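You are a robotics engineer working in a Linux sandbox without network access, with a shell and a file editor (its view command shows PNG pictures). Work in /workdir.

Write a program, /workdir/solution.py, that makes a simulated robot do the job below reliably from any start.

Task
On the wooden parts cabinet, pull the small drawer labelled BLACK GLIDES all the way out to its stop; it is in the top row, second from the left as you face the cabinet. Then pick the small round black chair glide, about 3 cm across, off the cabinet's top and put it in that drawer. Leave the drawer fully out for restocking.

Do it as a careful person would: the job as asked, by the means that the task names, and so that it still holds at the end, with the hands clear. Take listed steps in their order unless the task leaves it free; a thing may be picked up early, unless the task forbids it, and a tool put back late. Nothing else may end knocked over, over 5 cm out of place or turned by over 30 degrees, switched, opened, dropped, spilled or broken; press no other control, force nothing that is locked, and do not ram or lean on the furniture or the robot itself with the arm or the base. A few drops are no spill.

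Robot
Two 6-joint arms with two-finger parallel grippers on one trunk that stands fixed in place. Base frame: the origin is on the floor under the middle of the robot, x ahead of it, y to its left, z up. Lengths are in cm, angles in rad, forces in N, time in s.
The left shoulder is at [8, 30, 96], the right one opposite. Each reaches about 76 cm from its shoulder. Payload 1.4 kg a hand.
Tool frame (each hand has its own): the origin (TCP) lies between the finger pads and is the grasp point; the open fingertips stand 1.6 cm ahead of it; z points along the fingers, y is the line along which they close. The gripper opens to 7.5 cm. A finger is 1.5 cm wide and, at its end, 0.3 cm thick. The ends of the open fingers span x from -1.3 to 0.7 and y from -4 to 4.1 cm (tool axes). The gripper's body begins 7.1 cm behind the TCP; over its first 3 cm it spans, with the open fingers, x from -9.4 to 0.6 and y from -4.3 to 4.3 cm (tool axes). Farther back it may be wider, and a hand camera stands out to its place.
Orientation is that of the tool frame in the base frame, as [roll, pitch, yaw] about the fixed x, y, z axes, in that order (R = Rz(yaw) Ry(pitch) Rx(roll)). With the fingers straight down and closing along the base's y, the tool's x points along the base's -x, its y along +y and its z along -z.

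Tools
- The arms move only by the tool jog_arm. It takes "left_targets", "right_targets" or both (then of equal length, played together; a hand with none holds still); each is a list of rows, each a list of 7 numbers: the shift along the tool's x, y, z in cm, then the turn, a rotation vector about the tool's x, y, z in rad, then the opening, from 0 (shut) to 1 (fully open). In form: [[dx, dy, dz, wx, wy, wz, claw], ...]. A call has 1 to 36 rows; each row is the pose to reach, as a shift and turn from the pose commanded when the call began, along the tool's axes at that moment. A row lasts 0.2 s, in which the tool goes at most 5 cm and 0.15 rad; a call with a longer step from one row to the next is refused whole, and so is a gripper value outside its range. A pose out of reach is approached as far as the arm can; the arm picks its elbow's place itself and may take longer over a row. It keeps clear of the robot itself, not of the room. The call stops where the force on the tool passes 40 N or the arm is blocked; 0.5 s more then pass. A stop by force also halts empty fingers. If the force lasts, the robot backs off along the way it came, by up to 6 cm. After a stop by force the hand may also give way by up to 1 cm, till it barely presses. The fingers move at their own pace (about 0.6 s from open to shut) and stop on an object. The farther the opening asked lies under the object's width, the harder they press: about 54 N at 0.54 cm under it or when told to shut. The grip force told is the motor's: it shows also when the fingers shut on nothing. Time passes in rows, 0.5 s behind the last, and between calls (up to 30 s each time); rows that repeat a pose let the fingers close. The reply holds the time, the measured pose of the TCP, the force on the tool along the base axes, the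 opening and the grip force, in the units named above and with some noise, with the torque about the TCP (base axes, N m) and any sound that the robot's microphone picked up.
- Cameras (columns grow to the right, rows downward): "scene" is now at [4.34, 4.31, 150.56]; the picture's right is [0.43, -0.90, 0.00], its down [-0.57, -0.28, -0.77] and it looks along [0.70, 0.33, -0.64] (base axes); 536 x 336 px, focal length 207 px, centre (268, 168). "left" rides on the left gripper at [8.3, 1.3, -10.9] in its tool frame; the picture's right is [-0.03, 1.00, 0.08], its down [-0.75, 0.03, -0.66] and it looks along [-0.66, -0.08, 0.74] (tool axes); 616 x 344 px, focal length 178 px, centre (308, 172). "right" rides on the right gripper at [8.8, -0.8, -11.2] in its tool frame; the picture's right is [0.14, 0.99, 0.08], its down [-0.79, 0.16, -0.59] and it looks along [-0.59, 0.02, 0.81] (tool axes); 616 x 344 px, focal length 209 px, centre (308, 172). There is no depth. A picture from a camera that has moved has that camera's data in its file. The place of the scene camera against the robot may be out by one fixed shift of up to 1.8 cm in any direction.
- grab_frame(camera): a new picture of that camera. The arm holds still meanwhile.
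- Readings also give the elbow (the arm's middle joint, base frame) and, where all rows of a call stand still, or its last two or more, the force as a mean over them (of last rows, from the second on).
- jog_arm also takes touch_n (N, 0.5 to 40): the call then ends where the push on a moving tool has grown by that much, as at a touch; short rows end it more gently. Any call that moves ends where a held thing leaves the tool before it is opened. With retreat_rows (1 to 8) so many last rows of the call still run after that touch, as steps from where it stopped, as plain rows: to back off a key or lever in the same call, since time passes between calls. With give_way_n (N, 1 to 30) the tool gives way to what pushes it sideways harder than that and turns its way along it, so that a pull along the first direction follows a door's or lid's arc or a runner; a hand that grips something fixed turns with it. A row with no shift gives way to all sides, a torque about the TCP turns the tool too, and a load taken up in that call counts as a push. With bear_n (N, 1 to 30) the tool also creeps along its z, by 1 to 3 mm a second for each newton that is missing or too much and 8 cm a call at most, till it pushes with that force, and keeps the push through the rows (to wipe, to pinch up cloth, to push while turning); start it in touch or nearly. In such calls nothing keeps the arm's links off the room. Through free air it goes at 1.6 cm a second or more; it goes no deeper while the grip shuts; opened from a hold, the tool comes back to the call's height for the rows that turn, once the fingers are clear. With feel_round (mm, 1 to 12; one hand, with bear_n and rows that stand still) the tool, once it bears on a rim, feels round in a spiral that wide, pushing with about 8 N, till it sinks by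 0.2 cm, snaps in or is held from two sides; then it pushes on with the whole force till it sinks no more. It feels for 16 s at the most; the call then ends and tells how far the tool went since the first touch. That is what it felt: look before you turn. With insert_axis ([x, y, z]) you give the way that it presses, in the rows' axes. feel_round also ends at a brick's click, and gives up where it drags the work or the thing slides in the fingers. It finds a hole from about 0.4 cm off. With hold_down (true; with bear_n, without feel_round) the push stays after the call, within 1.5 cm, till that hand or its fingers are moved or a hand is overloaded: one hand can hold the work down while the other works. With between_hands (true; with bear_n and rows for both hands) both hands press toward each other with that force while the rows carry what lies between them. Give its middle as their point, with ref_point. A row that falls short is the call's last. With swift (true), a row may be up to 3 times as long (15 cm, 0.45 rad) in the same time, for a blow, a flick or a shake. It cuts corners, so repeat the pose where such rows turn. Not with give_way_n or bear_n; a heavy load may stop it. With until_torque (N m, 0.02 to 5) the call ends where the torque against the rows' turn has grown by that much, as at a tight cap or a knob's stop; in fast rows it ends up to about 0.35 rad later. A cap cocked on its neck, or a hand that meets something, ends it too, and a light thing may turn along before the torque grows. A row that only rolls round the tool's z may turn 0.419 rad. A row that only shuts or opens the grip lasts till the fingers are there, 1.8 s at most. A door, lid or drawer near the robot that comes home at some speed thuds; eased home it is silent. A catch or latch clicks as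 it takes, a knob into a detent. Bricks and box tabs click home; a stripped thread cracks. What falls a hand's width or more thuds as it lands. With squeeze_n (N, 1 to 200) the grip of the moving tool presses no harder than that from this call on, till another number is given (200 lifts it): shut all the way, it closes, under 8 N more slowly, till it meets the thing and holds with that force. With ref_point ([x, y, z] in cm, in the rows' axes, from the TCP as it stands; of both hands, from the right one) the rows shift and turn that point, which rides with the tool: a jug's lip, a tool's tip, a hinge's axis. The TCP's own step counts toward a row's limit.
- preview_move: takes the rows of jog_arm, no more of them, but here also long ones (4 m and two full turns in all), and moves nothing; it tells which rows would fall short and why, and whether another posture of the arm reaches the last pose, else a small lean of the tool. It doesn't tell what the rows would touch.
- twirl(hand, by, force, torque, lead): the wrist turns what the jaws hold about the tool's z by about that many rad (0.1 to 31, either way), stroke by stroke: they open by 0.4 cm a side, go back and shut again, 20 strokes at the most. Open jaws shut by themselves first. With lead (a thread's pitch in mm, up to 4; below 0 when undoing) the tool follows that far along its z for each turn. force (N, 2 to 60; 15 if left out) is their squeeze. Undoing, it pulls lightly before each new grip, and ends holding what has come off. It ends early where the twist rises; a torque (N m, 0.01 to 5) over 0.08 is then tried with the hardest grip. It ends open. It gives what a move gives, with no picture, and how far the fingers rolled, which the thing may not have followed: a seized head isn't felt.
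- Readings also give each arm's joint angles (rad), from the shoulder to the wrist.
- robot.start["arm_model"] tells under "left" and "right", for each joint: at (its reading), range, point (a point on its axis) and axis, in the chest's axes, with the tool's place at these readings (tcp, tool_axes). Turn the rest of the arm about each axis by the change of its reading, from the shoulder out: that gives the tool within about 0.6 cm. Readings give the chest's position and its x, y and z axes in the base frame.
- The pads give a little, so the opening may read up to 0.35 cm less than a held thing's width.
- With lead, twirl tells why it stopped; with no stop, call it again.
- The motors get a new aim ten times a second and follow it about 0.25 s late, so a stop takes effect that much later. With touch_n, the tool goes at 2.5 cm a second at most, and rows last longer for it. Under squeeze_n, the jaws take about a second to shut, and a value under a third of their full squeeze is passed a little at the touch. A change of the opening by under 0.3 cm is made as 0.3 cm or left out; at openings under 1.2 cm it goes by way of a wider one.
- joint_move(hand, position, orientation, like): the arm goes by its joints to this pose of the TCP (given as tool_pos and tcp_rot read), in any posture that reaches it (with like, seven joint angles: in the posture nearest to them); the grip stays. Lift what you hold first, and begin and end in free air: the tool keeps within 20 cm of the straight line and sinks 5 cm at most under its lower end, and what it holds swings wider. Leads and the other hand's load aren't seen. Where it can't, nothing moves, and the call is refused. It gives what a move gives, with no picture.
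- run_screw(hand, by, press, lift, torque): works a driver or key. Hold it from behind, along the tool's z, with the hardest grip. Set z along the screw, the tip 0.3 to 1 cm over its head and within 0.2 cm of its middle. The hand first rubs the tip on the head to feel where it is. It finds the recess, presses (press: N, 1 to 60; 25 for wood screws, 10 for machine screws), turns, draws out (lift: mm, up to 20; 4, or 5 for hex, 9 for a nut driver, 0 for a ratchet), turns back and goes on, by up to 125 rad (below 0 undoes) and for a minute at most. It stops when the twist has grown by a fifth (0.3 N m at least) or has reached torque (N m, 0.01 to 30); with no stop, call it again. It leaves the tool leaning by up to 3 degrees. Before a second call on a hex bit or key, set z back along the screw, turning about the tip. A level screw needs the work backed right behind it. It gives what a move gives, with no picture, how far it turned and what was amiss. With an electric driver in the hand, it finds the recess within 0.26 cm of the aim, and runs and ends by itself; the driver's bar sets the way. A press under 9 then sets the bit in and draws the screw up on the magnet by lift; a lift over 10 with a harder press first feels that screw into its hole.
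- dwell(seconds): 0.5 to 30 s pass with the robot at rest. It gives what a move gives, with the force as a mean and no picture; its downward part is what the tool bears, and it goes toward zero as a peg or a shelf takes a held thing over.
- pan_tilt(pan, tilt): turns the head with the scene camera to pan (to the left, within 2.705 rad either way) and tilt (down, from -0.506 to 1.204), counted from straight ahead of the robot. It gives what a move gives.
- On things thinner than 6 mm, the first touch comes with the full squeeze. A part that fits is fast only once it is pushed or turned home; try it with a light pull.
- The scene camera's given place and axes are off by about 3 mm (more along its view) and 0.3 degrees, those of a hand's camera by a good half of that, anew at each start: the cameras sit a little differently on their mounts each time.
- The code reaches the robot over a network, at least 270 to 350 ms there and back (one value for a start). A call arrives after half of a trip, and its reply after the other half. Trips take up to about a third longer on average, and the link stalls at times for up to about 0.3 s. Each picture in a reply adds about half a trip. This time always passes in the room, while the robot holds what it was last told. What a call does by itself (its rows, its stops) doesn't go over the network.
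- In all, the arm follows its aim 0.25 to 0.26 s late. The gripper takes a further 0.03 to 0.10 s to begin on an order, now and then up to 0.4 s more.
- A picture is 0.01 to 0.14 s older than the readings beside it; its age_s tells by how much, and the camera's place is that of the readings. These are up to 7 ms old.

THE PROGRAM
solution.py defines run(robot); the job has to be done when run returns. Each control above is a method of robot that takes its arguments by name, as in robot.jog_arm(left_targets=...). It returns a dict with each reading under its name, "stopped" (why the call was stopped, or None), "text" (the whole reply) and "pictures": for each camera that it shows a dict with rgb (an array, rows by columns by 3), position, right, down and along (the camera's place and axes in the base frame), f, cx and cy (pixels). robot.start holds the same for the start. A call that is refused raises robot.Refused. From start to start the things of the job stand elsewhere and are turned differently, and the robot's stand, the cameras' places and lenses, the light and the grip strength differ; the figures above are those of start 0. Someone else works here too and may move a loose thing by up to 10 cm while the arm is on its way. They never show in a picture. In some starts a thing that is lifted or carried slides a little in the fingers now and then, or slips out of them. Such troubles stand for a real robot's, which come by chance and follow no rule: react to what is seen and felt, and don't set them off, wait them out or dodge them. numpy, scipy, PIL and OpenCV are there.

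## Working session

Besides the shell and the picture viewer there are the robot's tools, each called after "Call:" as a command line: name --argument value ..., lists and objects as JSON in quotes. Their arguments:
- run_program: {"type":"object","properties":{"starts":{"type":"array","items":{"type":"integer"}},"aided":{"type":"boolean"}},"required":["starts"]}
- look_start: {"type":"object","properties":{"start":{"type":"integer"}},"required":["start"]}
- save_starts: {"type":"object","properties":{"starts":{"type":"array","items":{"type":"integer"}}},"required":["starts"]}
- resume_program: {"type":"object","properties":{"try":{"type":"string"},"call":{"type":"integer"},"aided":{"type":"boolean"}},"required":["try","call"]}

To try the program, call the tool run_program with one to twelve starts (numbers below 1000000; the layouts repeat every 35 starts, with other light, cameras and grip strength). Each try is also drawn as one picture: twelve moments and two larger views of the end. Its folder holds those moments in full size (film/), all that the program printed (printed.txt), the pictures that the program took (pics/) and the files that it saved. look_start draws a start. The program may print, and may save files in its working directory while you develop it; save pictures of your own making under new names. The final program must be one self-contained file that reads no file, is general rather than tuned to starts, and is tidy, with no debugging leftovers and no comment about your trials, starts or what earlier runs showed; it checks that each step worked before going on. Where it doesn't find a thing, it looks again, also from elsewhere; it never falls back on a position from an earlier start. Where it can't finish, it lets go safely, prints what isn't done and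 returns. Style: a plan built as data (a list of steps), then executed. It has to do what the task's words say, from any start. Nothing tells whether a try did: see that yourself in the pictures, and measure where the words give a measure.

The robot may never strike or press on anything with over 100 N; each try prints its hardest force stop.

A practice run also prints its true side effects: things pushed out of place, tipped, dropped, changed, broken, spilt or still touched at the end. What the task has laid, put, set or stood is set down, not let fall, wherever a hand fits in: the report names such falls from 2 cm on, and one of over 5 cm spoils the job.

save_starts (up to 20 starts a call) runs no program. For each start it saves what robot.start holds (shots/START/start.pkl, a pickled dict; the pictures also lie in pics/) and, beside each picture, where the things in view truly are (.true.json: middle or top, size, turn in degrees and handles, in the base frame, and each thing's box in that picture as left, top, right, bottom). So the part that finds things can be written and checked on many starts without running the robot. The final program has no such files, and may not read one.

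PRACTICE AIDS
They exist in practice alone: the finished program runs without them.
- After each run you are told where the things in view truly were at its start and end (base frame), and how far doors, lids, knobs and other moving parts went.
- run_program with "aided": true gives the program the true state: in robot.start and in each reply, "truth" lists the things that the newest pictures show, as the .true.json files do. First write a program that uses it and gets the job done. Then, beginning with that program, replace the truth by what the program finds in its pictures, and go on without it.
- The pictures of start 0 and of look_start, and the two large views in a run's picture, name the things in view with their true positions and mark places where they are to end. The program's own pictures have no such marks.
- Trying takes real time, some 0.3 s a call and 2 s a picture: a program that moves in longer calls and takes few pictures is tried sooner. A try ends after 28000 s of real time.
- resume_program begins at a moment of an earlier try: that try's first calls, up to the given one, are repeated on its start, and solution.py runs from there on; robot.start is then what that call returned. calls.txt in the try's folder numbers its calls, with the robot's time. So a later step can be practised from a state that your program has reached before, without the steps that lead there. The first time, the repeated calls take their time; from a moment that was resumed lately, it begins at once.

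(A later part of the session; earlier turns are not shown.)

```bash
cd /workdir/dev; cat p4_see.py p5_path.py
```

```text
# ---------------------------------------------------------------- seeing

BINS = 16
BALL = unit(np.array(grid([-1, 0, 1], [-1, 0, 1], [-1, 0, 1])).T)


def camera_pose(picture):
    axes = Rotation.from_matrix(np.array([picture[k] for k in ("right", "down", "along")]).T)
    return pose(axes.as_matrix(), picture["position"])


def sample(image, pixels):
    """Values of an image between its pixels."""
    return ndimage.map_coordinates(image, [pixels[..., 1], pixels[..., 0]], order=1, mode="nearest")


class View:
    """One picture. Its tint (red over blue) tells wood from labels, wall, floor and dark things."""

    def __init__(self, picture, parts):
        self.rgb = np.asarray(picture["rgb"], np.float32)
        self.pose = camera_pose(picture)
        self.f, self.centre = picture["f"], np.array([picture["cx"], picture["cy"]]) - 0.5
        self.size = np.array(self.rgb.shape[1::-1])
        self.tint = cv2.GaussianBlur(np.log((self.rgb[..., 0] + 12) / (self.rgb[..., 2] + 12)), (0, 0), 0.9)
        self.light = cv2.GaussianBlur(np.log(self.rgb.mean(2) + 25), (0, 0), 0.9)
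        self.channels = self.red, self.green, blue = cv2.split(cv2.GaussianBlur(self.rgb, (0, 0), 0.6))
        self.warmth = self.tint + (self.red - blue) / 150
        self.hidden = self.cover(parts)
        self.edge_distance = np.array([self.distances(self.tint, True), self.distances(self.light, False)])

    def cover(self, parts):
        """The pixels behind the robot's parts, each given as spheres in the base frame."""
        mask = np.zeros(self.rgb.shape[:2], np.uint8)
        for part in parts:
            skin = apply(inv(self.pose), (part[:, None, :3] + part[:, None, 3:] * BALL).reshape(-1, 3))
            skin = skin[skin[:, 2] > 0.5]
            if len(skin) > 2:
                cv2.fillConvexPoly(mask, cv2.convexHull(np.int32(self.project(np.eye(4), skin).round())), 1)
        return mask > 0

    def distances(self, image, signed):
        """For each direction, every pixel's distance from the nearest edge that rises that way."""
        gx, gy = (cv2.Sobel(image, cv2.CV_32F, 1 - k, k) / 8 for k in (0, 1))
        least = 1000 * max(0.012, 3 * np.median(np.hypot(gx, gy)))
        edge = (cv2.Canny(np.int16(1000 * gx), np.int16(1000 * gy), least, 1.6 * least, L2gradient=True) > 0)
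        edge &= ~self.hidden
        heading, maps = np.arctan2(gy, gx), []
        for k in range(BINS):
            agree = np.cos(heading - 2 * np.pi * k / BINS)
            chosen = edge & ((agree if signed else np.abs(agree)) > 0.91)
            maps.append(np.minimum(cv2.distanceTransform(np.uint8(~chosen), cv2.DIST_L2, 3), 99))
        return maps

    def project(self, eye, points):
        """Pixels of points, for a camera at the pose (or poses) eye in the points' frame."""
        local = apply(inv(eye), points)
        return self.f * local[..., :2] / np.maximum(local[..., 2:], 1e-3) + self.centre

    def edge_normals(self, eye, points, along, toward):
        """Pixels of points on edges, and the edges' normals in the picture on the side of toward."""
        pixels = self.project(eye, points)
        normals = (self.project(eye, points + 0.1 * along) - pixels)[..., ::-1] * [10, -10]
        side = ((self.project(eye, points + 0.1 * toward) - pixels) * normals).sum(-1, keepdims=True)
        return pixels, normals * np.sign(side)

    def rays(self, eye, pixels):
        flat = (np.asarray(pixels, float) - self.centre) / self.f
        return unit(np.concatenate([flat, np.ones_like(flat[..., :1])], -1)) @ eye[:3, :3].T

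    def index(self, pixels):
        """Row and column of pixels, and whether the picture shows the room there."""
        clipped = np.clip(pixels, 2, self.size - 3)
        column, row = np.moveaxis(np.int32(clipped + 0.5), -1, 0)
        return row, column, (clipped == pixels).all(-1) & ~self.hidden[row, column]

    def nearness(self, pixels, normals, crease, width, unseen=0.0):
        """1 on an edge with that normal, falling off over the given width."""
        row, column, shown = self.index(pixels)
        bins = np.int32(np.rint(np.arctan2(normals[..., 1], normals[..., 0]) * BINS / (2 * np.pi))) % BINS
        away = self.edge_distance[np.int32(crease), bins, row, column]
        return np.where(shown, 1 / (1 + (away / width) ** 2), unseen)


class Outline:
    """The model's edges that a camera should see, with normals that point to the wooden side."""

    def __init__(self, view, eye, boxes, border=0):
        points, along, edge, drawer = boxes.edges()
        pixels = view.project(eye, points)
        keep = np.flatnonzero(((pixels > -border) & (pixels < view.size + border)).all(1))
        keep = keep[np.unique(np.c_[edge[keep], pixels[keep] // 5], axis=0, return_index=True)[1]]
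        points, along, drawer, pixels = points[keep], along[keep], drawer[keep], pixels[keep]
        normals = unit(view.project(eye, points + 0.01 * along) - pixels)[:, ::-1] * [1, -1]
        depth, stuff, face = map(np.array, zip(*[
            boxes.cast(eye[:3, 3], view.rays(eye, pixels + side * normals)) for side in (1.2, -1.2, 0)]))
        wooden = stuff[:2] == WOOD
        keep = (depth[2] > np.linalg.norm(points - eye[:3, 3], axis=1) - 0.15) & (face[0] != face[1])
        normals[wooden[1]] *= -1
        self.points, self.normals, self.drawer = points[keep], normals[keep], drawer[keep]
        self.crease = (wooden[0] == wooden[1])[keep]

    def match(self, view, pixels, reach):
        """The picture's edges next to these pixels, and a weight for each. A step toward the wood's tint counts most."""
        steps = np.arange(-reach - 1, reach + 1.1, 0.5)
        across = pixels[:, None] + steps[:, None] * self.normals[:, None]
        normals = self.normals[:, None]

        def profile(image, ahead=0.0):
            return np.mean([sample(image, across + ahead * normals + k * normals[..., ::-1] * [1, -1])
                            for k in (-1.5, 0, 1.5)], 0)

        colours = np.array([profile(channel) for channel in view.channels])
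        rise = np.linalg.norm(ndimage.gaussian_filter1d(colours, 1.0, axis=2, order=1, mode="nearest"), axis=0)
        rise /= colours.mean((0, 2))[:, None] + 20
        warmer = np.clip((profile(view.warmth, 2.5) - profile(view.warmth, -2.5)) / 0.2, -1, 1)
        fitting = np.where(self.crease[:, None], 0.5 - 0.2 * np.abs(warmer), 0.4 + 0.6 * warmer)
        peaks = (rise[:, 1:-1] >= np.maximum(rise[:, :-2], rise[:, 2:])) * (np.sqrt(rise) * fitting)[:, 1:-1]
        each, best = np.arange(len(rise)), 1 + (peaks * (1 - 0.3 * (steps[1:-1] / reach) ** 2)).argmax(1)
        before, peak, after = (rise[each, best + k] for k in (-1, 0, 1))
        nudge = 0.25 * (after - before) / np.maximum(2 * peak - before - after, 1e-6)
        found = pixels + (steps[best] + np.clip(nudge, -1, 1))[:, None] * self.normals
        weight = np.clip(peak / 0.015 - 0.7, 0, 1) * fitting[each, best] * (peaks.max(1) > 0)
        return found, weight * view.index(found)[2]


def anneal(score, spread, widths, count=1200):
    """The offsets, about as wide as spread, that make score(offsets, width) greatest."""
    kept = np.zeros((1, len(spread)))
    for k, width in enumerate(widths):
        tries = kept[RNG.integers(len(kept), size=count)]
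        tries = np.vstack([kept, tries + RNG.normal(size=tries.shape) * spread * 0.55 ** k])
        merit = score(tries, width) - 0.002 * ((tries / spread) ** 2).sum(1)
        kept = tries[np.argsort(-merit)[:25]]
    return kept[0]


def label_merit(view, eye, k, outs, screens):
    """How well the picture shows a drawer's label at each of these openings."""
    across, up = np.linspace(*LABEL_X, 12)[1:-1], np.linspace(*LABEL_Z, 5)[1:-1]
    rim = np.array([(x, FRONT_Y[0], z, 0, 0, s) for z, s in zip(LABEL_Z, (-1, 1)) for x in across]
                   + [(x, FRONT_Y[0], z, s, 0, 0) for x, s in zip(LABEL_X, (-1, 1)) for z in up])
    column, row = DRAWERS[k]
    points, outward = rim[:, :3] + PITCH * [column, 0, row] - outs[:, None, None] * Y, rim[:, 3:]
    pixels, normals = view.edge_normals(eye, points, np.cross(outward, Y), outward)
    in_sight = screens.in_sight(eye[:3, 3], points) & (unit(points - eye[:3, 3])[..., 1] > 0.2)
    return np.where(in_sight, view.nearness(pixels, normals, 0, 1.5, 0.3), 0.3).mean(1)


def measure_drawers(view, eye, cabinet):
    """Slides each drawer to where the picture shows its label; the wanted one only while it counts as unseen."""
    for k, out in enumerate(cabinet.out):
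        screens = Boxes().add(TOP_X, TOP_Y, TOP_Z)
        if k != WANTED:
            add_tray(screens, cabinet.out[WANTED])
        elif cabinet.seen[k]:
            continue
        outs = np.arange(0, max(AJAR + 0.7, (out + 1.5) * (k == WANTED)), 0.05)
        merit = label_merit(view, eye, k, outs, screens) + 0.06 * (outs == 0) - 0.15 * (outs < out - 4)
        if merit.max() > 0.58:
            cabinet.out[k], cabinet.seen[k] = outs[merit > merit.max() - 0.01].mean(), True


Fit = namedtuple("Fit", "quality offsets scatter")


def fit_eye(view, eyes, cabinet, widths, stretch=1.0):
    """Fits a camera's pose in the cabinet frame, and the open drawers with it.

    eyes gives the pose for six offsets, each likely to be about 1 in size; the search is wider by stretch.
    The fit's quality is the share of the model's edges that the picture bears out.
    """
    outline = Outline(view, eyes(np.zeros(6)), cabinet.looks(), 20)
    if len(outline.points) < 40:
        return Fit(0.0, np.zeros(6), np.eye(6))
    few = slice(None, None, len(outline.points) // 350 + 1)
    slide = np.outer((outline.drawer[few] == WANTED) & (cabinet.out[WANTED] > 0) & ~cabinet.seen[WANTED], -Y)
    offsets = anneal(lambda tries, width: view.nearness(
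        view.project(eyes(tries[:, :6]), outline.points[few] + tries[:, 6, None, None] * slide),
        outline.normals[few], outline.crease[few], width, 0.4).mean(1), np.r_[[stretch] * 6, 0.5], widths)
    cabinet.out[WANTED] += offsets[6] * slide.any()
    for reach in (5, 3, 2):
        eye = eyes(offsets[:6])
        measure_drawers(view, eye, cabinet)
        outline = Outline(view, eye, cabinet.looks())
        found, weight = outline.match(view, view.project(eye, outline.points), reach)
        loose = np.intersect1d(np.flatnonzero(cabinet.out > 0), outline.drawer)
        slides = 0.2 * (outline.drawer[:, None] == loose)
        offsets = np.r_[offsets[:6], np.zeros(len(loose))]

        def misses(v):
            points = outline.points - np.outer(slides @ v[6:], Y)
            return ((view.project(eyes(v[:6]), points) - found) * outline.normals).sum(1)

        for _ in range(3):
            trust = 0.22 * np.sqrt(weight) / (1 + (misses(offsets) / (reach - 1)) ** 2)
            solution = optimize.least_squares(lambda v: np.r_[trust * misses(v), v], offsets, max_nfev=3)
            offsets = solution.x
    cabinet.out[loose] += 0.2 * offsets[6:]
    row, column, shown = view.index(found)
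    agree = (weight > 0.2) & (np.abs(misses(offsets)) < 1.3)
    shown &= ~outline.crease & (agree | (view.red[row, column] > 0.5 * np.median(view.red)))
    return Fit((agree & shown).sum() / max(shown.sum(), 50), offsets[:6], inv(solution.jac.T @ solution.jac)[:6, :6])


def cabinet_guesses(view, count=6):
    """Cabinet frames, within the arms' reach, whose silhouette fits the picture best."""
    hull = Boxes().add(TOP_X, TOP_Y, TOP_Z, outlined=True).add(BODY_X, BODY_Y, (-HEIGHT, 0), outlined=True)
    points, along, edge, _ = hull.edges(6.0)
    keep = np.where(edge < 12, points[:, 2] > -0.1, points[:, 2] < -12)
    keep &= (edge < 12) | (np.arange(len(edge)) % 2 == 0)
    points, along, box = points[keep], along[keep], edge[keep] // 12
    faces = np.sign(points - np.array(hull.poses)[box, :3, 3]) * (1 - along)
    x, y = grid(np.arange(25, 100, 2.5), np.arange(-60, 80, 2.5))
    guesses = []
    for yaw in np.radians(np.arange(-180, 180, 3)):
        frames = pose(turn(Z, yaw), np.c_[x, y, np.full(len(x), HEIGHT)])
        eyes = inv(frames) @ view.pose
        in_room = eyes[:, 1, 3] < TOP_Y[1] - 10
        frames, eyes = frames[in_room], eyes[in_room]
        rim = (((eyes[:, None, :3, 3] - points) * faces > 0).sum(-1) == 1)
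        pixels, normals = view.edge_normals(eyes, points, along, -faces)
        length = np.minimum(np.linalg.norm(normals, axis=-1) * (1 + box), 2.5)
        merit = ((view.nearness(pixels, normals, 0, 4.0, 0.3) - 0.35) * rim * length).sum(1)
        guesses += [(merit[k], frames[k]) for k in np.argsort(-merit)[:6]]
    chosen = []
    for _, frame in sorted(guesses, key=lambda guess: -guess[0]):
        if all(np.abs(apply(frame, points) - apply(other, points)).max() > 7 for other in chosen):
            chosen.append(frame)
            if len(chosen) == count:
                break
    return chosen


def fit_cabinet(view, guess):
    """Brings a guess of the cabinet's frame in line with a picture of the head camera: quality and frame."""
    def eyes(offsets):
        change = twist(offsets * [2.0, 2.0, 0.8, 0.004, 0.004, 0.04])
        return shift(10 * X) @ change @ shift(-10 * X) @ inv(guess) @ view.pose

    fit = fit_eye(view, eyes, Cabinet(guess), (4, 3, 2, 1.5))
    frame = view.pose @ inv(eyes(fit.offsets))
    return fit.quality, pose(turn(Z, yaw_of(frame)), frame[:3, 3])


SPOKES = turn(Z, np.arange(20) * np.pi / 10)[:, :, 0]

Sighting = namedtuple("Sighting", "merit place")
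NO_SIGHTING = Sighting(0.0, None)
LIKELY, SURE = 0.5, 0.66


def glide_outline(view, eye, places, size):
    """Pixels round the outlines of glides that stand at these places, and their outward normals."""
    toward = eye[:3, 3] - places[:, None]
    flanks = unit(np.cross(toward, Z)) * np.repeat([1, -1], 4)[:, None]
    spokes = np.broadcast_to(SPOKES, (len(places), *SPOKES.shape))
    rim = 0.9 * GLIDE_RADIUS * spokes + GLIDE_HEIGHT * Z * ((toward * spokes).sum(-1, keepdims=True) < GLIDE_RADIUS)
    sides = GLIDE_RADIUS * flanks + GLIDE_HEIGHT * np.outer(np.tile(np.linspace(0.4, 0.8, 4), 2), Z)
    points = places[:, None] + np.reshape(size, (-1, 1, 1)) * np.hstack([rim, sides])
    along = np.hstack([np.cross(spokes, Z), Z + 0 * flanks])
    pixels, normals = view.edge_normals(eye, points, along, points - places[:, None] - GLIDE_HEIGHT / 2 * Z)
    return pixels, unit(normals)


def glide_merit(view, eye, places, size, reach):
    """How much each place looks like a black disc on a lighter ground, from 0 to 1."""
    pixels, normals = glide_outline(view, eye, places, size)
    middle = pixels.mean(1, keepdims=True)
    outside, inside = (sample(view.red, pixels + side * reach * normals) for side in (1, -1))
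    core = sample(view.red, (pixels + middle) / 2)
    step = np.clip(2 * (outside - np.maximum(inside, core)) / (outside + 10), 0, None)
    return np.where(view.index(pixels)[2], np.tanh(step), 0.15).mean(1)


def search_glide(view, eye, plane, xs, ys, clutter=None):
    """The likeliest place for the middle of the glide's foot on a patch of a plane, with its merit."""
    x, y = grid(np.arange(*xs, 0.3), np.arange(*ys, 0.3))
    places = apply(plane, np.c_[x, y, 0 * x])
    row, column, shown = view.index(view.project(eye, places + GLIDE_HEIGHT / 2 * Z))
    places = places[shown & black_things(view, eye)[row, column]]
    if clutter:
        places = places[clutter.gap(eye, places) > 0]
    if not len(places):
        return NO_SIGHTING
    scale = view.f / np.linalg.norm(places.mean(0) - eye[:3, 3])
    merits = glide_merit(view, eye, places, 1, 1 + 0.3 * scale)
    place, axes = places[merits.argmax()], plane[:3, :2].T
    change = anneal(lambda tries, reach: glide_merit(view, eye, place + tries[:, :2] @ axes, 1 + tries[:, 2], reach),
                    np.array([0.3, 0.3, 0.1]), (2.5, 2, 1.5, 1.2, 1.2), 300)
    return Sighting(merits.max(), place + change[:2] @ axes)


def spot_glide(view, eye, clutter, xs, ys, z):
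    """The glide on a level patch, where no battery hides that."""
    return search_glide(view, eye, shift(z * Z), xs, ys, clutter)


def track_glide(view, eye, place):
    """The glide near a known place, which is corrected only across the line of sight."""
    ray = unit(place - eye[:3, 3])
    across = unit(np.cross(eye[:3, 1], ray))
    return search_glide(view, eye, pose(np.array([across, np.cross(ray, across), ray]).T, place), *[(-1.5, 1.6)] * 2)


def wood_colour(view, eye, image):
    """The value that an image has on the lit wood of the top."""
    x, y = grid(np.arange(TOP_X[0], 20), np.arange(*TOP_Y))
    row, column, shown = view.index(view.project(eye, np.c_[x, y, 0 * x]))
    if shown.sum() < 10:
        raise Failed("the picture doesn't show the cabinet's top")
    row, column = row[shown], column[shown]
    warmth = view.warmth[row, column]
    return np.median(image[row, column][warmth >= np.percentile(warmth, 75)])


def black_things(view, eye):
    return (view.red < 0.6 * wood_colour(view, eye, view.red)) & (view.tint < 0.6 * wood_colour(view, eye, view.tint))


def battery_pixels(view, eye):
    """The pixels that may show a battery: black or a glaring grey, with an orange handle and small print."""
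    orange = view.tint + 2 * np.log((view.red + 12) / (view.green + 12))
    light, tint = (image / wood_colour(view, eye, image) for image in (view.red, view.tint))
    mask = (light < np.minimum(1.2 - tint, 0.9)) | (orange > wood_colour(view, eye, orange) + 0.22)
    mask = cv2.morphologyEx(np.uint8(mask), cv2.MORPH_CLOSE, np.ones((9, 9), np.uint8))
    return ndimage.binary_dilation(mask)


# ---------------------------------------------------------------- paths

LEVERS = np.array([45, 45, 35, 22, 22, 12])


def joint_line(a, b, step=0.04):
    return np.linspace(a, b, int(np.abs(b - a).max() / step) + 2)


def way_out(arm, distance, start, margin):
    """Small steps of the joints that lead out of a narrow place."""
    steps = np.array(grid(*np.outer(0.7 / LEVERS, [0, -1, 1]))).T
    path = [start]
    for _ in range(20):
        q = np.clip(path[-1] + steps, np.minimum(start, arm.model.low + 0.1), np.maximum(start, arm.model.high - 0.1))
        places, radii = arm.spheres(q, arm.width)
        lack = np.linalg.norm(np.maximum(margin + radii - distance(places), 0), 8, axis=1)
        best = np.argmin(lack + 0.1 * np.linalg.norm(places - places[0], axis=-1).max(1))
        if best == 0:
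            break
        path.append(q[best])
    return path


def find_path(arm, distance, start, goal, margin):
    """Joint angles that lead from start to goal in free air, or None."""
    ends, model, opening = np.array([start, goal]), arm.model, arm.width
    end_places, radii = arm.spheres(ends, opening)
    end_gaps = distance(end_places) - radii

    def advance(a, b):
        """The farthest point that a straight way from a toward b gets to; it stops well short of an obstacle."""
        line = joint_line(a, b)
        places, _ = arm.spheres(line, opening)
        away = np.linalg.norm(places[:, None] - end_places, axis=-1)
        needed = np.minimum(margin, (end_gaps - 0.15 + 0.15 * away).min(1))
        clear = (distance(places) - radii >= needed).all(1)
        return b if clear.all() else line[int(0.7 * clear.argmin())]

    def free(a, b):
        return advance(a, b) is b

    def shorten(path):
        for _ in range(2):
            points = np.vstack([np.linspace(a, b, 5)[:-1] for a, b in zip(path, path[1:])] + [path[-1]])
            path, i = [points[0]], 0
            while i < len(points) - 1:
                i = next((j for j in range(len(points) - 1, i + 1, -1) if free(points[i], points[j])), i + 1)
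                path.append(points[i])
            path.reverse()
        return path

    if free(start, goal):
        return [start, goal]
    low = np.maximum(model.low + 0.12, ends.min(0) - 0.8)
    high = np.minimum(model.high - 0.12, ends.max(0) + 0.8)
    trees = [[way[:k + 1] for k in range(len(way))] for way in (way_out(arm, distance, q, margin) for q in ends)]

    def grow(tree, toward, limit):
        branch = min(tree, key=lambda branch: np.abs(branch[-1] - toward) @ LEVERS)
        share = limit / max(np.abs(toward - branch[-1]).max(), limit)
        tip = advance(branch[-1], toward if share == 1 else branch[-1] + share * (toward - branch[-1]))
        if tip is not toward and np.array_equal(tip, branch[-1]):
            return None
        tree.append(branch + [tip])
        return tree[-1]

    for k in range(1500):
        mine = grow(trees[k % 2], RNG.uniform(low, high), 0.6)
        other = mine and grow(trees[1 - k % 2], mine[-1], 10)
        if other and other[-1] is mine[-1]:
            path = mine + other[-2::-1]
            return shorten(path[::-1] if k % 2 else path)
    return None
```

```bash
cd /workdir/dev; cat p6_robot.py
```

```text
# ---------------------------------------------------------------- moving

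FOLDED = np.array([0.0, -0.9, 2.3, 1.3, np.pi / 2, 0.0])
GUARD_N = 22
MOST_DOUBT = 3.2
# The likely size of an arm's errors, and of their change over a long move: the cabinet's
# frame (shift and turn), the six joints, and the camera's mount (shift and turn).
ERRORS = np.repeat([1.0, 0.007, 0.007, 0.04, 0.17, 0.003], 3)
DRIFT = np.repeat([0.05, 0.001, 0.003, 0.003, 0.02, 0.001], 3)


def apart(a, b):
    """How far poses lie apart, a radian counting as 15 cm."""
    cosine = ((a[..., :3, :3] * b[..., :3, :3]).sum((-1, -2)) - 1) / 2
    return np.linalg.norm(a[..., :3, 3] - b[..., :3, 3], axis=-1) + 15 * np.arccos(np.clip(cosine, -1, 1))


def blend(a, b, n):
    """n poses on the straight way from a to b, without a."""
    share, spin = np.arange(1, n + 1)[:, None] / n, rotvec(b @ inv(a))[..., None, :]
    R = Rotation.from_rotvec((share * spin).reshape(-1, 3)).as_matrix().reshape(a.shape[:-2] + (n, 3, 3))
    return pose(R @ a[..., None, :3, :3], a[..., None, :3, 3] + share * (b - a)[..., None, :3, 3])


def between(a, b, step):
    return blend(a, b, int(apart(a, b) / step) + 1)


class Arm:
    """One arm. Poses are those of the true tool in the cabinet frame, unless they are called readings.

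    The readings are out by centimetres and degrees. A Kalman filter learns the errors from the hand's camera.
    """

    def __init__(self, job, side):
        self.job, self.side = job, side
        start = job.readings
        chest = pose(np.array(start["chest axes"]).T, start["chest position"])
        camera = inv(self.reading) @ camera_pose(start["pictures"][side])
        self.model = ArmModel(start["arm_model"][side], chest, camera)
        self.lens = View(start["pictures"][side], self.parts(side))
        self.aim, self.opening = self.reading, self.width
        self.error, self.scatter, self.seen_at = 0 * ERRORS, np.diag(ERRORS ** 2), None

    def read(self, name):
        return np.array(self.job.readings[f"{self.side}_{name}"], float)

    @property
    def reading(self):
        return pose(Rotation.from_euler("xyz", self.read("tcp_rot")).as_matrix(), self.read("tool_pos"))

    @property
    def joints(self):
        return self.model.inverse(self.reading)

    @property
    def width(self):
        return float(self.read("width"))

    @property
    def folded(self):
        return np.abs(self.joints - FOLDED).max() < 0.15

    @property
    def pose(self):
        return self.pose_at(self.joints)

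    def base(self, error):
        """The robot's base frame in the cabinet frame."""
        return twist(error[..., :6]) @ inv(self.job.cabinet.frame)

    def pose_at(self, q):
        return self.base(self.error) @ self.model.forward(q + self.error[6:12])

    def eye(self, error):
        tool = self.base(error) @ self.model.forward(self.joints + error[..., 6:12])
        return tool @ self.model.camera @ twist(error[..., 12:])

    def posture(self, poses):
        """What the joints read at these poses."""
        return self.model.inverse(inv(self.base(self.error)) @ poses) - self.error[6:12]

    def reading_for(self, poses):
        return self.model.forward(self.posture(poses))

    def doubt(self, T):
        """How far the hand may be from where it is thought to be, at this pose."""
        return MOST_DOUBT if self.seen_at is None else min(MOST_DOUBT, 0.4 + 0.06 * apart(T, self.seen_at))

    def parts(self, camera):
        """The spheres of this arm that may hide the room from a camera."""
        if camera == self.side:
            return [np.c_[apply(self.reading, part[:, :3]), part[:, 3] + 0.45]
                    for part in self.model.hand_parts(self.width)[:4]]
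        places, radii = self.model.spheres(self.joints, self.width)
        return list(np.c_[places, radii + 1.5][:, None])

    def picture(self):
        """A view of the hand's camera, and the camera's pose."""
        return self.job.view(self.side), self.eye(self.error)

    def glance(self, gauge=False):
        """Takes a picture and learns from it where the hand truly is. Gives view and eye, or None.

        With gauge, it also measures anew how far the wanted drawer is out.
        """
        view, cabinet = self.job.view(self.side), self.job.cabinet
        cabinet.seen[WANTED] &= not gauge
        drift, fits = DRIFT ** 2 * min(1, self.doubt(self.pose) / 2), []
        for distrust, handicap in ((0, 0), (0.4, 0.1), (1, 0.2)):
            if all(fit[0] < 0.98 - handicap for fit in fits):
                fits.append(self.fit(view, self.scatter + np.diag(drift + (distrust * ERRORS) ** 2), handicap))
        quality, error, scatter, seen = max(fits, key=lambda fit: fit[0])
        if quality < 0.45:
            return None
        if cabinet.seen[WANTED] or not seen.seen[WANTED]:
            seen.out[WANTED] = cabinet.out[WANTED]
        cabinet.out, cabinet.seen = seen.out, seen.seen
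        self.error, self.scatter = error, scatter
        self.seen_at = self.pose
        return view, self.eye(error)

    def fit(self, view, scatter, handicap):
        """What a picture makes of the errors: its quality, the errors, their scatter, and the cabinet as it shows it."""
        causes, cabinet = np.linalg.cholesky(scatter).T, copy.deepcopy(self.job.cabinet)
        effects = inv(self.eye(self.error)) @ self.eye(self.error + causes)
        causes = np.linalg.qr(np.c_[effects[:, :3, 3], rotvec(effects)])[0].T @ causes
        widths = (10, 7, 5, 3, 2, 2) if np.linalg.norm(rotvec(effects)) > 0.03 else (4, 3, 2, 2)
        fit = fit_eye(view, lambda offsets: self.eye(self.error + offsets @ causes), cabinet, widths, 1.5)
        scatter = scatter + causes.T @ (fit.scatter - np.eye(6)) @ causes
        return fit.quality - handicap, self.error + fit.offsets @ causes, scatter, cabinet

    def look(self, gauge=False):
        """Like glance, but it fails unless this picture, or one from close by, tells where the hand is."""
        sight = self.glance(gauge) or self.glance(gauge)
        if sight is None and self.doubt(self.pose) > 0.8:
            raise Failed(f"the {self.side} camera doesn't show the cabinet where it should be")
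        return sight or self.picture()

    def room(self, out=None, others_folded=True):
        """A function that tells how far points are from all that this arm must not touch.

        Given how far the wanted drawer is out, it leaves that drawer's knob free to be gripped.
        """
        cabinet = self.job.cabinet
        boxes = cabinet.solids(cabinet.out[WANTED] if out is None else out)
        if out is None:
            boxes.add(*KNOB_BOX, cabinet.drawer_frame(WANTED) @ shift(KNOB))
        for other in self.job.arms:
            if other is not self:
                places, radii = other.model.spheres(FOLDED if others_folded else other.joints, other.width)
                span = np.c_[(places - radii[:, None]).min(0), (places + radii[:, None]).max(0)]
                boxes.add(*span, inv(cabinet.frame))
        return lambda points: np.minimum(boxes.distance(points), cabinet.clutter.distance(points))

    def spheres(self, q, opening):
        """The spheres of hand and arm in the cabinet frame, at these readings of the joints."""
        places, radii = self.model.spheres(q + self.error[6:12], opening)
        return apply(self.base(self.error), places), radii

    def ease(self, poses, opening, room):
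        """How well the arm can take these poses: 1 or more with room to spare, below 0 not at all."""
        q = self.posture(poses)
        spare = np.minimum(q - self.model.low, self.model.high - q).min(-1)
        able = spare > 0
        ease = np.where(able, np.minimum(spare / 0.25, 1.5), spare - 2)
        if able.any():
            places, radii = self.spheres(q[able], opening)
            wanted = LEEWAY + 0.07 * np.minimum(np.linalg.norm(places - poses[able][:, None, :3, 3], axis=-1), 25)
            ease[able] = np.minimum(ease[able], ((room(places) - radii) / wanted).min(-1))
        return ease

    def follow(self, readings, pressing=False, **options):
        """Plays poses, given as readings. Tells whether they were played to the end.

        The rows count from the motors' aim, which is not told: it is kept track of, and drawn toward the readings.
        """
        for first in range(0, len(readings), 36):
            part = readings[first:first + 36]
            change = inv(self.aim) @ part
            rows = np.c_[change[:, :3, 3], rotvec(change), np.full(len(part), min(self.opening / FULL_OPEN, 1))]
            reply = self.job.call("jog_arm", **{f"{self.side}_targets": rows.tolist()}, **options)
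            self.aim = part[-1] if pressing else blend(part[-1], self.reading, 5)[0]
            if reply["stopped"] or not pressing and apart(self.aim, self.reading) > 1.6:
                self.aim = self.reading
            if reply["stopped"]:
                return False
        return True

    def move(self, target, step=1.5, **options):
        return self.follow(between(self.aim, self.reading_for(target), step), **options)

    def creep(self, target, **options):
        """Moves slowly, and stops at a touch."""
        return self.move(target, 0.5, touch_n=GUARD_N, **options)

    def push(self, way, step):
        """Moves the aim on, whether or not the hand has followed it so far."""
        goal = shift(self.job.cabinet.frame[:3, :3] @ way) @ self.aim
        return self.follow(between(self.aim, goal, step), pressing=True)

    def relax(self):
        """Takes most of the strain off a hand that holds something fixed or heavy."""
        self.follow(blend(self.aim, self.reading, 3)[:2], pressing=True)

    def miss(self, target):
        return np.linalg.norm(self.pose[:3, 3] - target[:3, 3])

    def expect(self, target, within):
        if self.miss(target) > within:
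            raise Failed(f"the {self.side} hand was held up {self.miss(target):.1f} cm from its aim")

    def approach(self, target):
        if not self.creep(target):
            self.creep(target)
        self.expect(target, 2.0)

    def arrive(self, target, within=0.6):
        """Creeps to a pose. The soft joints overshoot up and down, so the last bit is made in parts."""
        if self.miss(target) > 1.2:
            self.approach(shift(unit((self.pose - target)[:3, 3])) @ target)
        for _ in range(7):
            if self.miss(target) < 0.35 * within or np.linalg.norm((self.aim - self.reading)[:3, 3]) > 1.6:
                break
            self.push((target - self.pose)[:3, 3] * [1, 1, 0.55], 0.4)
        self.expect(target, within)

    def settle(self, place):
        """Lowers the hand until it rests on something, which should be about at the height of that pose."""
        stalls = 0
        for _ in range(14):
            before = self.pose[2, 3]
            played = self.push(-0.5 * Z, 0.3)
            height = self.pose[2, 3] - place[2, 3]
            stalls = stalls + 1 if before - self.pose[2, 3] < 0.25 else 0
            if stalls >= 2 and height < 1.5:
                return
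            if height < -2 or stalls > 3 or not played:
                break
        self.creep(shift(4 * Z) @ place)
        raise Failed(f"the {self.side} hand doesn't come to rest where it should")

    def grip(self, opening):
        self.opening = opening
        self.follow(np.array([self.aim] * 3), pressing=True)

    def walk(self, poses):
        """Follows closely spaced poses, the slower the nearer things are, and looks where a gap gets narrow."""
        places, radii = self.spheres(self.posture(poses), self.width)
        gaps = (self.room(others_folded=False)(places) - radii).min(1)

        def play(part):
            readings = self.reading_for(poses[part])
            done = self.follow(np.concatenate([between(self.aim, readings[0], 1.5), readings[1:]]))
            if not done or self.miss(poses[part[-1]]) > 3:
                raise Failed(f"the {self.side} arm was stopped on its way")

        part = [0]
        for k in range(1, len(poses)):
            narrowing = gaps[k] < min(gaps[part[-1]] - 0.05, gaps[part].max() - 0.5)
            look = narrowing and self.doubt(poses[k]) > max(gaps[k], 1.0)
            if look or k == len(poses) - 1 or apart(poses[part[-1]], poses[k + 1]) > np.clip(gaps[k], 1.0, 2.2):
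                part.append(k)
            if look:
                play(part)
                self.glance()
                part = [k]
        play(part)

    def travel(self, goal):
        """Goes to a pose through free air."""
        room = self.room(others_folded=False)
        for margin in (4.0, 2.5, 1.2):
            path = find_path(self, room, self.joints, self.posture(goal), margin)
            if path:
                q = np.vstack([joint_line(a, b, 0.004) for a, b in zip(path, path[1:])])
                return self.walk(self.pose_at(q))
        raise Failed(f"there is no free way for the {self.side} arm")

    def fold(self):
        if not self.folded:
            self.travel(self.pose_at(FOLDED))

    def reach(self, goal, opening):
        """Goes to a pose while the other arm is folded away."""
        for other in self.job.arms:
            if other is not self:
                other.fold()
        if opening < self.width - 0.3:
            self.grip(opening)
        self.travel(goal)
        if opening > self.width + 0.3:
            self.grip(opening)
```

```bash
cd /workdir/dev; cat p7_choose.py dbg.py lg.sh lc.sh ed.py
```

```text
# ---------------------------------------------------------------- choosing poses

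FACING = np.array([-Z, -X, Y]).T
DOWN = np.diag([-1.0, 1.0, -1.0])
KNOB_OPENING, GLIDE_OPENING = 4.0, 4.6
LEAST_EASE, FAIR_EASE = 0.25, 0.45
ALL_ROUND = (-3.5, 3.5)
OVER_GLIDE, OVER_DRAWER = 6.0, 12.0
PULL_LEAD = 4.0  # how far the soft arm's aim runs ahead of a drawer that it pulls

Choice = namedtuple("Choice", "arm pose ease merit")


def worth(ease):
    return np.log(np.maximum(ease, LEAST_EASE)) + np.minimum(ease / LEAST_EASE - 1, 0)


def search(arm, rate, ranges, count, rounds=6):
    """The best choice over ranges of numbers, for which rate gives poses, ease and cost."""
    low, high = np.array(ranges, float).T
    tries = RNG.uniform(low, high, (count, len(low)))
    for width in np.geomspace(0.12, 0.012, rounds):
        poses, ease, cost = rate(*tries.T)
        best = np.argsort(cost - worth(ease))[:180 // rounds]
        varied = tries[RNG.choice(best, 2400 // rounds)]
        varied += RNG.normal(size=varied.shape) * (RNG.random(varied.shape) < 3.5 / len(low)) * (high - low) * width
        tries = np.vstack([tries[best], np.clip(varied, low, high)])
    return Choice(arm, poses[best[0]], ease[best[0]], (worth(ease) - cost)[best[0]])


def best_of(choices, failure):
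    """The best of the choices that can be carried out; an arm that is at work already is preferred."""
    choices = [choice for choice in choices if choice.ease > LEAST_EASE]
    if not choices:
        raise Failed(failure)
    return max(choices, key=lambda choice: choice.merit - 0.35 * choice.arm.folded)


def easiest(choices):
    return max(choices, key=lambda choice: choice.ease)


def least_ease(arm, tests, opening):
    """The least ease of each candidate over pairs of poses and room. Hopeless ones are dropped early."""
    ease = np.full(len(tests[0][0]), np.inf)
    for poses, room in tests:
        alive = ease > -0.5
        ease[alive] = np.minimum(ease[alive], arm.ease(poses[alive], opening, room))
    return ease


def viewpoint(arm, patch, span, distance, earlier=()):
    """A pose from which the hand's camera shows a patch, given by its frame, and what earlier eyes missed of it."""
    room, clutter, screens = arm.room(), arm.job.cabinet.clutter, Boxes().add(TOP_X, TOP_Y, TOP_Z)
    add_tray(screens, arm.job.cabinet.out[WANTED])
    x, y = grid(np.linspace(-span[0], span[0], 8), np.linspace(-span[1], span[1], 8))
    targets = apply(patch, np.c_[x, y, 0 * x])
    missed = clutter.distance(targets + Z) > GLIDE_RADIUS
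    for eye in earlier:
        missed &= (clutter.gap(eye, targets) < GLIDE_RADIUS) | ~arm.lens.index(arm.lens.project(eye, targets))[2]

    def rate(around, slant, roll, far, nod):
        aimed = patch @ pose(turn(Z, around) @ turn(Y, slant) @ turn(Z, roll - around) @ DOWN)
        eyes = aimed @ pose(turn(X, -nod), -distance * far[:, None] * Z)
        poses = eyes @ inv(arm.model.camera)
        ease = arm.ease(poses, FULL_OPEN, lambda points: room(points) - 2.5)
        shown, able = arm.lens.index(arm.lens.project(eyes, targets))[2], ease > 0
        shown[able] &= screens.in_sight(eyes[able, None, :3, 3], targets)
        cost = 3 * (1 - shown.mean(1)) + 0.7 * slant ** 2 + (far - 1) ** 2
        cost += 0.1 * np.abs(arm.posture(poses) - arm.joints).max(1)
        gained = shown[able][:, missed] & (clutter.gap(eyes[able, None], targets[missed]) > GLIDE_RADIUS)
        cost[able] -= 2 * gained.sum(1) / (missed.sum() + 1)
        for eye in earlier:
            cost += 1.5 * np.exp(-(np.linalg.norm(eyes[:, :3, 3] - eye[:3, 3], axis=1) / (0.45 * distance)) ** 2)
        return poses, np.minimum(ease, 1), cost

    return search(arm, rate, [ALL_ROUND, (0, 1.0), ALL_ROUND, (0.75, 1.3), (-0.1, 0.5)], 2500)


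def knob_grip(arm, out, goal):
    """A grip on the knob, as if the drawer were shut, that serves to pull it from out to goal."""
    rooms = {y: arm.room(y) for y in (out, goal)}

    def rate(roll, pitch, lean, inset):
        R = turn(Y, roll) @ FACING @ turn(Y, pitch) @ turn(X, lean)
        grips = pose(R, KNOB) @ shift(np.outer(inset, X) - 0.7 * Z)
        tests = [(shift(-y * Y) @ grips @ shift(-back * Z), rooms[y])
                 for y, back in ((out, 0), (goal, 0), (goal, 3), (out, 4.5))]
        tests.append((shift(-(goal + PULL_LEAD) * Y) @ grips, rooms[goal]))
        return grips, least_ease(arm, tests, KNOB_OPENING), pitch ** 2 + 3 * lean ** 2 + 0.5 * (inset - 0.6) ** 2

    return search(arm, rate, [ALL_ROUND, (-1.3, 1.3), (-0.35, 0.35), (0.3, 1.1)], 8000)


def from_above(heading, tilt, lean, places):
    """Poses that have the pads on the axis of a lying glide, and the fingertips just over its foot."""
    R = turn(Z, heading) @ DOWN @ turn(X, lean) @ turn(Y, -tilt)
    tips = np.array([[x, y, 1.6] for x in (-1.1, 0.7) for y in (-2.0, 2.0)])
    lift = 0.25 - 0.7 * np.abs(lean) - (R @ tips.T)[:, 2].min(1)
    return pose(R, places - (R @ PAD) * [1, 1, 0] + lift[:, None] * Z)


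def backed(grips, distance):
    """Poses drawn back from a grip on the glide, between straight up and along the fingers."""
    return shift(distance * unit(Z - grips[..., :3, 2])) @ grips


def standoff(arm, grips):
    """Poses drawn back from a grip on the glide, so far that the camera looks over the top's edge."""
    eye_height = (grips @ arm.model.camera)[..., 2, 3:]
    return backed(grips, np.maximum(OVER_GLIDE, 1.3 * (3 - eye_height)))


def raised(holds, height):
    """Poses over a hold in the drawer, a little farther from the top's edge."""
    return shift(height * (Z - 0.1 * Y)) @ holds


def blindness(arm, poses, glide):
    """How much batteries hide the glide from the hand's camera on its way to these poses."""
    eyes = np.array([standoff(arm, poses), poses]) @ arm.model.camera
    return np.clip(GLIDE_RADIUS - arm.job.cabinet.clutter.gap(eyes, glide), 0, 2).mean(0)


def glide_grip(arm, glide):
    """A grip on the glide where it lies."""
    room = arm.room()

    def rate(heading, tilt, lean):
        grips = from_above(heading, tilt, lean, glide)
        tests = [(poses, room) for poses in (grips, backed(grips, 3), standoff(arm, grips))]
        cost = 0.7 * (tilt - 0.5) ** 2 + 7 * lean ** 2 + blindness(arm, grips, glide)
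        return grips, least_ease(arm, tests, GLIDE_OPENING), cost

    return search(arm, rate, [ALL_ROUND, (-0.4, 1.5), (-0.25, 0.25)], 6000)


def glide_slide(arm, glide):
    """Poses of the shut fingertips on the glide, where it lies and where it is easier to grip, and that grip."""
    room, top = arm.room(), Boxes().add(TOP_X, TOP_Y, (-99, 99))

    def rate(heading, slant, roll, bearing, length, grip_heading, grip_tilt):
        R, way = turn(Z, heading) @ DOWN @ turn(Y, -slant) @ turn(Z, roll), turn(Z, bearing)[:, :, 0]
        tip = [-0.2, 0, 1.6] - np.outer(np.clip(4 * R[:, 2, 0], -0.8, 0.8), X)
        start = pose(R, glide - 0.5 * way + GLIDE_HEIGHT * Z) @ shift(-tip)
        track = np.linspace(0.25, 1, 4)[:, None, None] * way * length[:, None]
        end, grips = shift(track[-1]) @ start, from_above(grip_heading, grip_tilt, 0, glide + track[-1])
        passed = start, standoff(arm, start), end, shift(track[1]) @ start, standoff(arm, end)
        free = np.minimum(arm.job.cabinet.clutter.distance(glide + track + Z), -top.distance(glide + track) - 1.5)
        ease = np.min([free.min(0) - GLIDE_RADIUS,
                       least_ease(arm, [(poses, lambda points: room(points) - 0.9) for poses in passed], 0),
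                       least_ease(arm, [(grips, room), (standoff(arm, grips), room)], GLIDE_OPENING)], 0)
        cost = 0.02 * length + 0.2 * slant ** 2 + blindness(arm, start, glide)
        return np.stack([start, end, grips], 1), ease, cost

    ranges = [ALL_ROUND, (0, 1.3), ALL_ROUND, ALL_ROUND, (2, 9), ALL_ROUND, (0, 1.3)]
    return search(arm, rate, ranges, 20000, 12)


def drawer_hold(arm, grip):
    """A pose that sets the glide, taken with that grip, on the drawer's floor."""
    front, room = FRONT_Y[1] - arm.job.cabinet.out[WANTED], arm.room()

    def rate(heading, tilt, lean, x, y):
        holds = from_above(heading, tilt, lean, np.c_[x, front + y, 0 * x + FLOOR_Z])
        tests = [(raised(holds, up), lambda points: room(points) + 0.3) for up in (0, 3, 7, OVER_DRAWER)]
        tipped = np.linalg.norm(holds[:, 2, :3] - grip[2, :3], axis=1)
        turned = np.abs(arm.posture(holds) - arm.posture(grip)).max(1)
        return holds, least_ease(arm, tests, 3.6), 0.8 * tipped ** 2 + 0.04 * turned ** 2

    return search(arm, rate, [ALL_ROUND, (0, 0.9), (-0.25, 0.25), (-3.5, 3.5), (3, 8)], 6000)


def transfer(arm, glide):
    """A grip on the glide, rated together with the hold that sets it into the drawer, which may be tight."""
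    grip = glide_grip(arm, glide)
    hold = drawer_hold(arm, grip.pose)
    return Choice(arm, grip.pose, grip.ease if hold.ease > LEAST_EASE else -1, grip.merit + hold.merit)


def carrying_way(arm, start, end):
    """Poses from start to end that keep the glide low, and over the top or the drawer."""
    room, ends = arm.room(), arm.posture(np.array([start, end]))
    below = Boxes().add(TOP_X, TOP_Y, (-99, 99)).add(INNER_X, (FRONT_Y[1] - TRAVEL, 9), (-99, 99))

    def corner(near, x, y, z, share, tilt):
        R = arm.pose_at(ends[0] + np.outer(share, ends[1] - ends[0]))[:, :3, :3]
        return pose(R @ turn(Y, -tilt), near[:3, 3] + np.c_[x, y, z])

    def rate(*numbers):
        corners = np.stack(np.broadcast_arrays(start, corner(start, *numbers[:5]), corner(end, *numbers[5:]), end), 1)
        poses = np.concatenate([blend(corners[:, k], corners[:, k + 1], 7) for k in range(3)], 1)
        ease = arm.ease(poses, 3.0, room)
        risk = np.clip(1 + below.distance(poses[..., :3, 3]) / 1.5, 0, 1) + 0.04 * poses[..., 2, 3] + 0.1
        risk += 2 * np.maximum(1 - arm.ease(poses, 3.0, lambda points: room(points) - 1.5), 0) ** 2
        lengths = np.repeat(apart(corners[:, 1:], corners[:, :-1]) / 7, 7, 1)
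        return corners, np.minimum(ease.min(1), 1), 0.04 * (risk * lengths).sum(1)

    return search(arm, rate, [(-10, 10), (-10, 10), (-1, 16), (0, 1), (-0.4, 0.4)] * 2, 400, 24)


def places_aside(battery, others, glide):
    """Frames that a battery can be drawn to in a straight line, the nearest first."""
    top = Boxes().add(TOP_X, TOP_Y, (-99, 99))
    body = Boxes().add(*np.outer(BATTERY_FOOT / 2, [-1, 1]), (0, BATTERY_HEIGHT))
    foot = np.array(grid(*np.outer(BATTERY_FOOT / 2, np.linspace(-1, 1, 5)), [1])).T
    length, bearing = grid([7, 10, 14], np.arange(12) * np.pi / 6)
    ways = turn(Z, bearing)[:, :, 0] * length[:, None]
    goals = shift(ways) @ battery
    free = top.distance(apply(goals, foot)).max(1) <= max(top.distance(apply(battery, foot)).max(), -1.5)
    for share in np.linspace(0.125, 1, 8):
        passing = shift(share * ways) @ battery
        free &= others.distance(apply(passing, foot)).min(1) > 1.2 * share
        free &= body.distance(apply(inv(passing), glide)) > (GLIDE_RADIUS + 1.5) * np.sqrt(share)
    return goals[free]


def battery_move(arm, battery, goal):
    """A grip on a battery's handle, where it stands and at the goal."""
    room = arm.room()

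    def rate(flip, tilt, lean):
        heading = yaw_of(battery) + np.pi * (flip > 0)
        start = from_above(heading, tilt, lean, apply(battery, (BATTERY_BODY + 0.1) * Z))
        end = goal @ inv(battery) @ start
        tests = [(backed(poses, back), room) for back in (0, OVER_GLIDE) for poses in (start, end)]
        return np.stack([start, end], 1), least_ease(arm, tests, GLIDE_OPENING), tilt ** 2 + 20 * lean ** 2

    return search(arm, rate, [(-1, 1), (-0.3, 1.2), (-0.1, 0.1)], 1500)




import pickle as _pk, traceback as _tb, time as _tm
_C={}; _L=[]; _T=[]; _J=[]
def _say(*a): _T.append(f"{_J[0].readings['t'] if _J else 0:6.1f} "+' '.join(str(np.round(x,2).tolist()) if isinstance(x,(np.ndarray,float)) else str(x) for x in a))
_call=Job.call
def _c(self,control,**k):
    _J[:]=[self]
    for a in self.arms: _C.setdefault(a.side,a.reading)
    r=_call(self,control,**k)
    if control=='jog_arm':
        h='left' if 'left_targets' in k else 'right'; a=self.arms[h=='right']; x=[l for l in r['text'].split('\n') if 'reach' in l or 'sound' in l.lower() or 'heard' in l]
        _C[h]=_C[h]@twist(np.array(k[h+'_targets'][-1][:6])); F=self.cabinet.frame[:3,:3]; _M.append((h,_C[h],a.reading,a.joints,a.width,r['stopped'],a.read('contact_force'),a.read('wrist_torque')))
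        _say('  jog',h[0],len(k[h+'_targets']),'T' if 'touch_n' in k else '',a.pose[:3,3],'lag',((a.reading-_C[h])[:3,3]@F).round(1),'F',(a.read('contact_force')@self.cabinet.frame[:3,:3]).round(),'w',a.width,(r['stopped'] or '')[:90],*x)
    return r
Job.call=_c
_fc=fit_cabinet
def fit_cabinet(v,g):
    r=_fc(v,g); _say('scene',float(r[0])); return r
_af=Arm.fit; _gl=Arm.glance; _Q=[]
def _f(self,view,*a):
    r=_af(self,view,*a); _Q.append(r); _V[0]=view; return r
Arm.fit=_f
def _g(a,gauge=False):
    _Q.clear(); j=a.job; c=j.cabinet; T0=a.pose; x0,P0,o0=a.error,a.scatter,c.out.copy(); r=_gl(a,gauge); T=a.pose; b=max(_Q,key=lambda f:f[0])
    _say('LOOK',len(_L),a.side[0],'q',*[float(f[0]) for f in _Q],'d',T[:3,3]-T0[:3,3],np.degrees(rotvec(T@inv(T0))).round(1),'dq',np.degrees(a.error[9:12]).round(1),'out',float(c.out[WANTED]))
    p=dict(j.readings['pictures'][a.side]); p['rgb']=np.array(p['rgb'])
    _L.append(dict(pic=p,hidden=np.packbits(_V[0].hidden),eye0=a.eye(x0),eye=a.eye(b[1]),q=b[0],out0=o0,out=b[3].out.copy(),side=a.side,joints=a.joints,width=a.width,camera=a.model.camera,frame=c.frame,prior=(x0,P0),gauge=gauge,taken=np.packbits(c.clutter.taken),t=j.readings['t']))
    return r
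Arm.glance=_g
_sg=search_glide; _V=[None]
def search_glide(view,eye,*a):
    g=_sg(view,eye,*a)
    if view is not _V[0]:
        j=_J[0]; p=dict(j.readings['pictures'][_L[-1]['side']]); p['rgb']=np.array(p['rgb']); _L.append(dict(_L[-1],pic=p,hidden=np.packbits(view.hidden),eye=eye,eye0=eye,q=0,glides=[]))
    _say('GLIDE',len(_L)-1,g[1],float(g[0])); _L[-1].setdefault('glides',[]).append((a[:3],g[1])); return g
_bo=best_of
def best_of(ch,f):
    _say('CHOOSE',f[-22:],[(c.arm.side[0],round(float(c.ease),2),round(float(c.merit),2)) for c in ch]); c=_bo(ch,f)
    T=c.pose[0] if isinstance(c.pose,tuple) else c.pose
    _T[-1]+=f' -> {c.arm.side[0]} '+(str(T[:,:3,3].round().tolist()) if T.ndim==3 else f'{T[:3,3].round(1).tolist()} z{T[:3,2].round(2).tolist()} y{T[:3,1].round(2).tolist()}')
    return c
_S=[]; _M=[]
def _state(j):
    c=j.cabinet
    return c and dict(readings={k:v for k,v in j.readings.items() if k!='pictures'},frame=c.frame,out=c.out.copy(),seen=c.seen.copy(),taken=c.clutter.taken,arms=[(a.error,a.scatter,a.seen_at,a.aim,a.opening) for a in j.arms],glide=j.glide,grip=j.taken_at,hold=j.hold,goal=_G[-1:])
_G=[]; _tr=Arm.travel
def _t(self,goal): _G.append((self.side,goal)); return _tr(self,goal)
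Arm.travel=_t
def _wrap(n,f):
    def g(j):
        _say('==',n,f.__name__)
        try: return f(j)
        except Failed as e:
            _say('FAILED',len(_S),e); _S.append(_state(j)); raise
    return f and g
PLAN[:]=[s._replace(do=_wrap(s.name,s.do),check=_wrap('check',s.check)) for s in PLAN]
_run=run
def run(robot):
    try: _run(robot)
    except Exception: _say(_tb.format_exc()); raise
    finally:
        open('log.txt','w').write('\n'.join(_T).replace(', ',',').replace('.0,',',').replace('.0]',']')+'\n'); _pk.dump(({k:v for k,v in robot.start.items() if k!='pictures'},_L),open('log.pkl','wb')); _pk.dump((dict(robot.start),_S,_M),open('state.pkl','wb'))
#!/bin/sh
# lg.sh RUN from-pattern n
grep -m1 -A${3:-60} "$2" /workdir/runs/$1*/log.txt | grep -v "camera there\|== check" | cut -c7-170 | sed 's/ lag \[[^]]*\]//; s/ out [0-9.]*$//; s/   jog/ j/'
#!/bin/sh
# lc.sh RUN step-pattern : the compact log of all steps that match
awk -v p="$2" '/ == /&&!/== check/{s=($0~p)} s' /workdir/runs/$1*/log.txt | grep -v "camera there\|== check\|w 7.[45]\| LOOK" | cut -c7-150 | sed 's/ lag \[[^]]*\]//; s/ F \[[^]]*\]//; s/   jog . [0-9]* */ /; s/ w 4.[56][0-9]* *$//' | paste -sd'|' | sed 's/|  */|/g; s/|==/\n==/g'
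def sub(f,a,b):
    f='/workdir/dev/'+f; s=open(f).read(); assert s.count(a)==1,(f,a,s.count(a)); open(f,'w').write(s.replace(a,b))
def cut(f,a,b,new):
    f='/workdir/dev/'+f; s=open(f).read(); i=s.index(a); j=s.index(b,i) if b else len(s); open(f,'w').write(s[:i]+new+s[j:])
```

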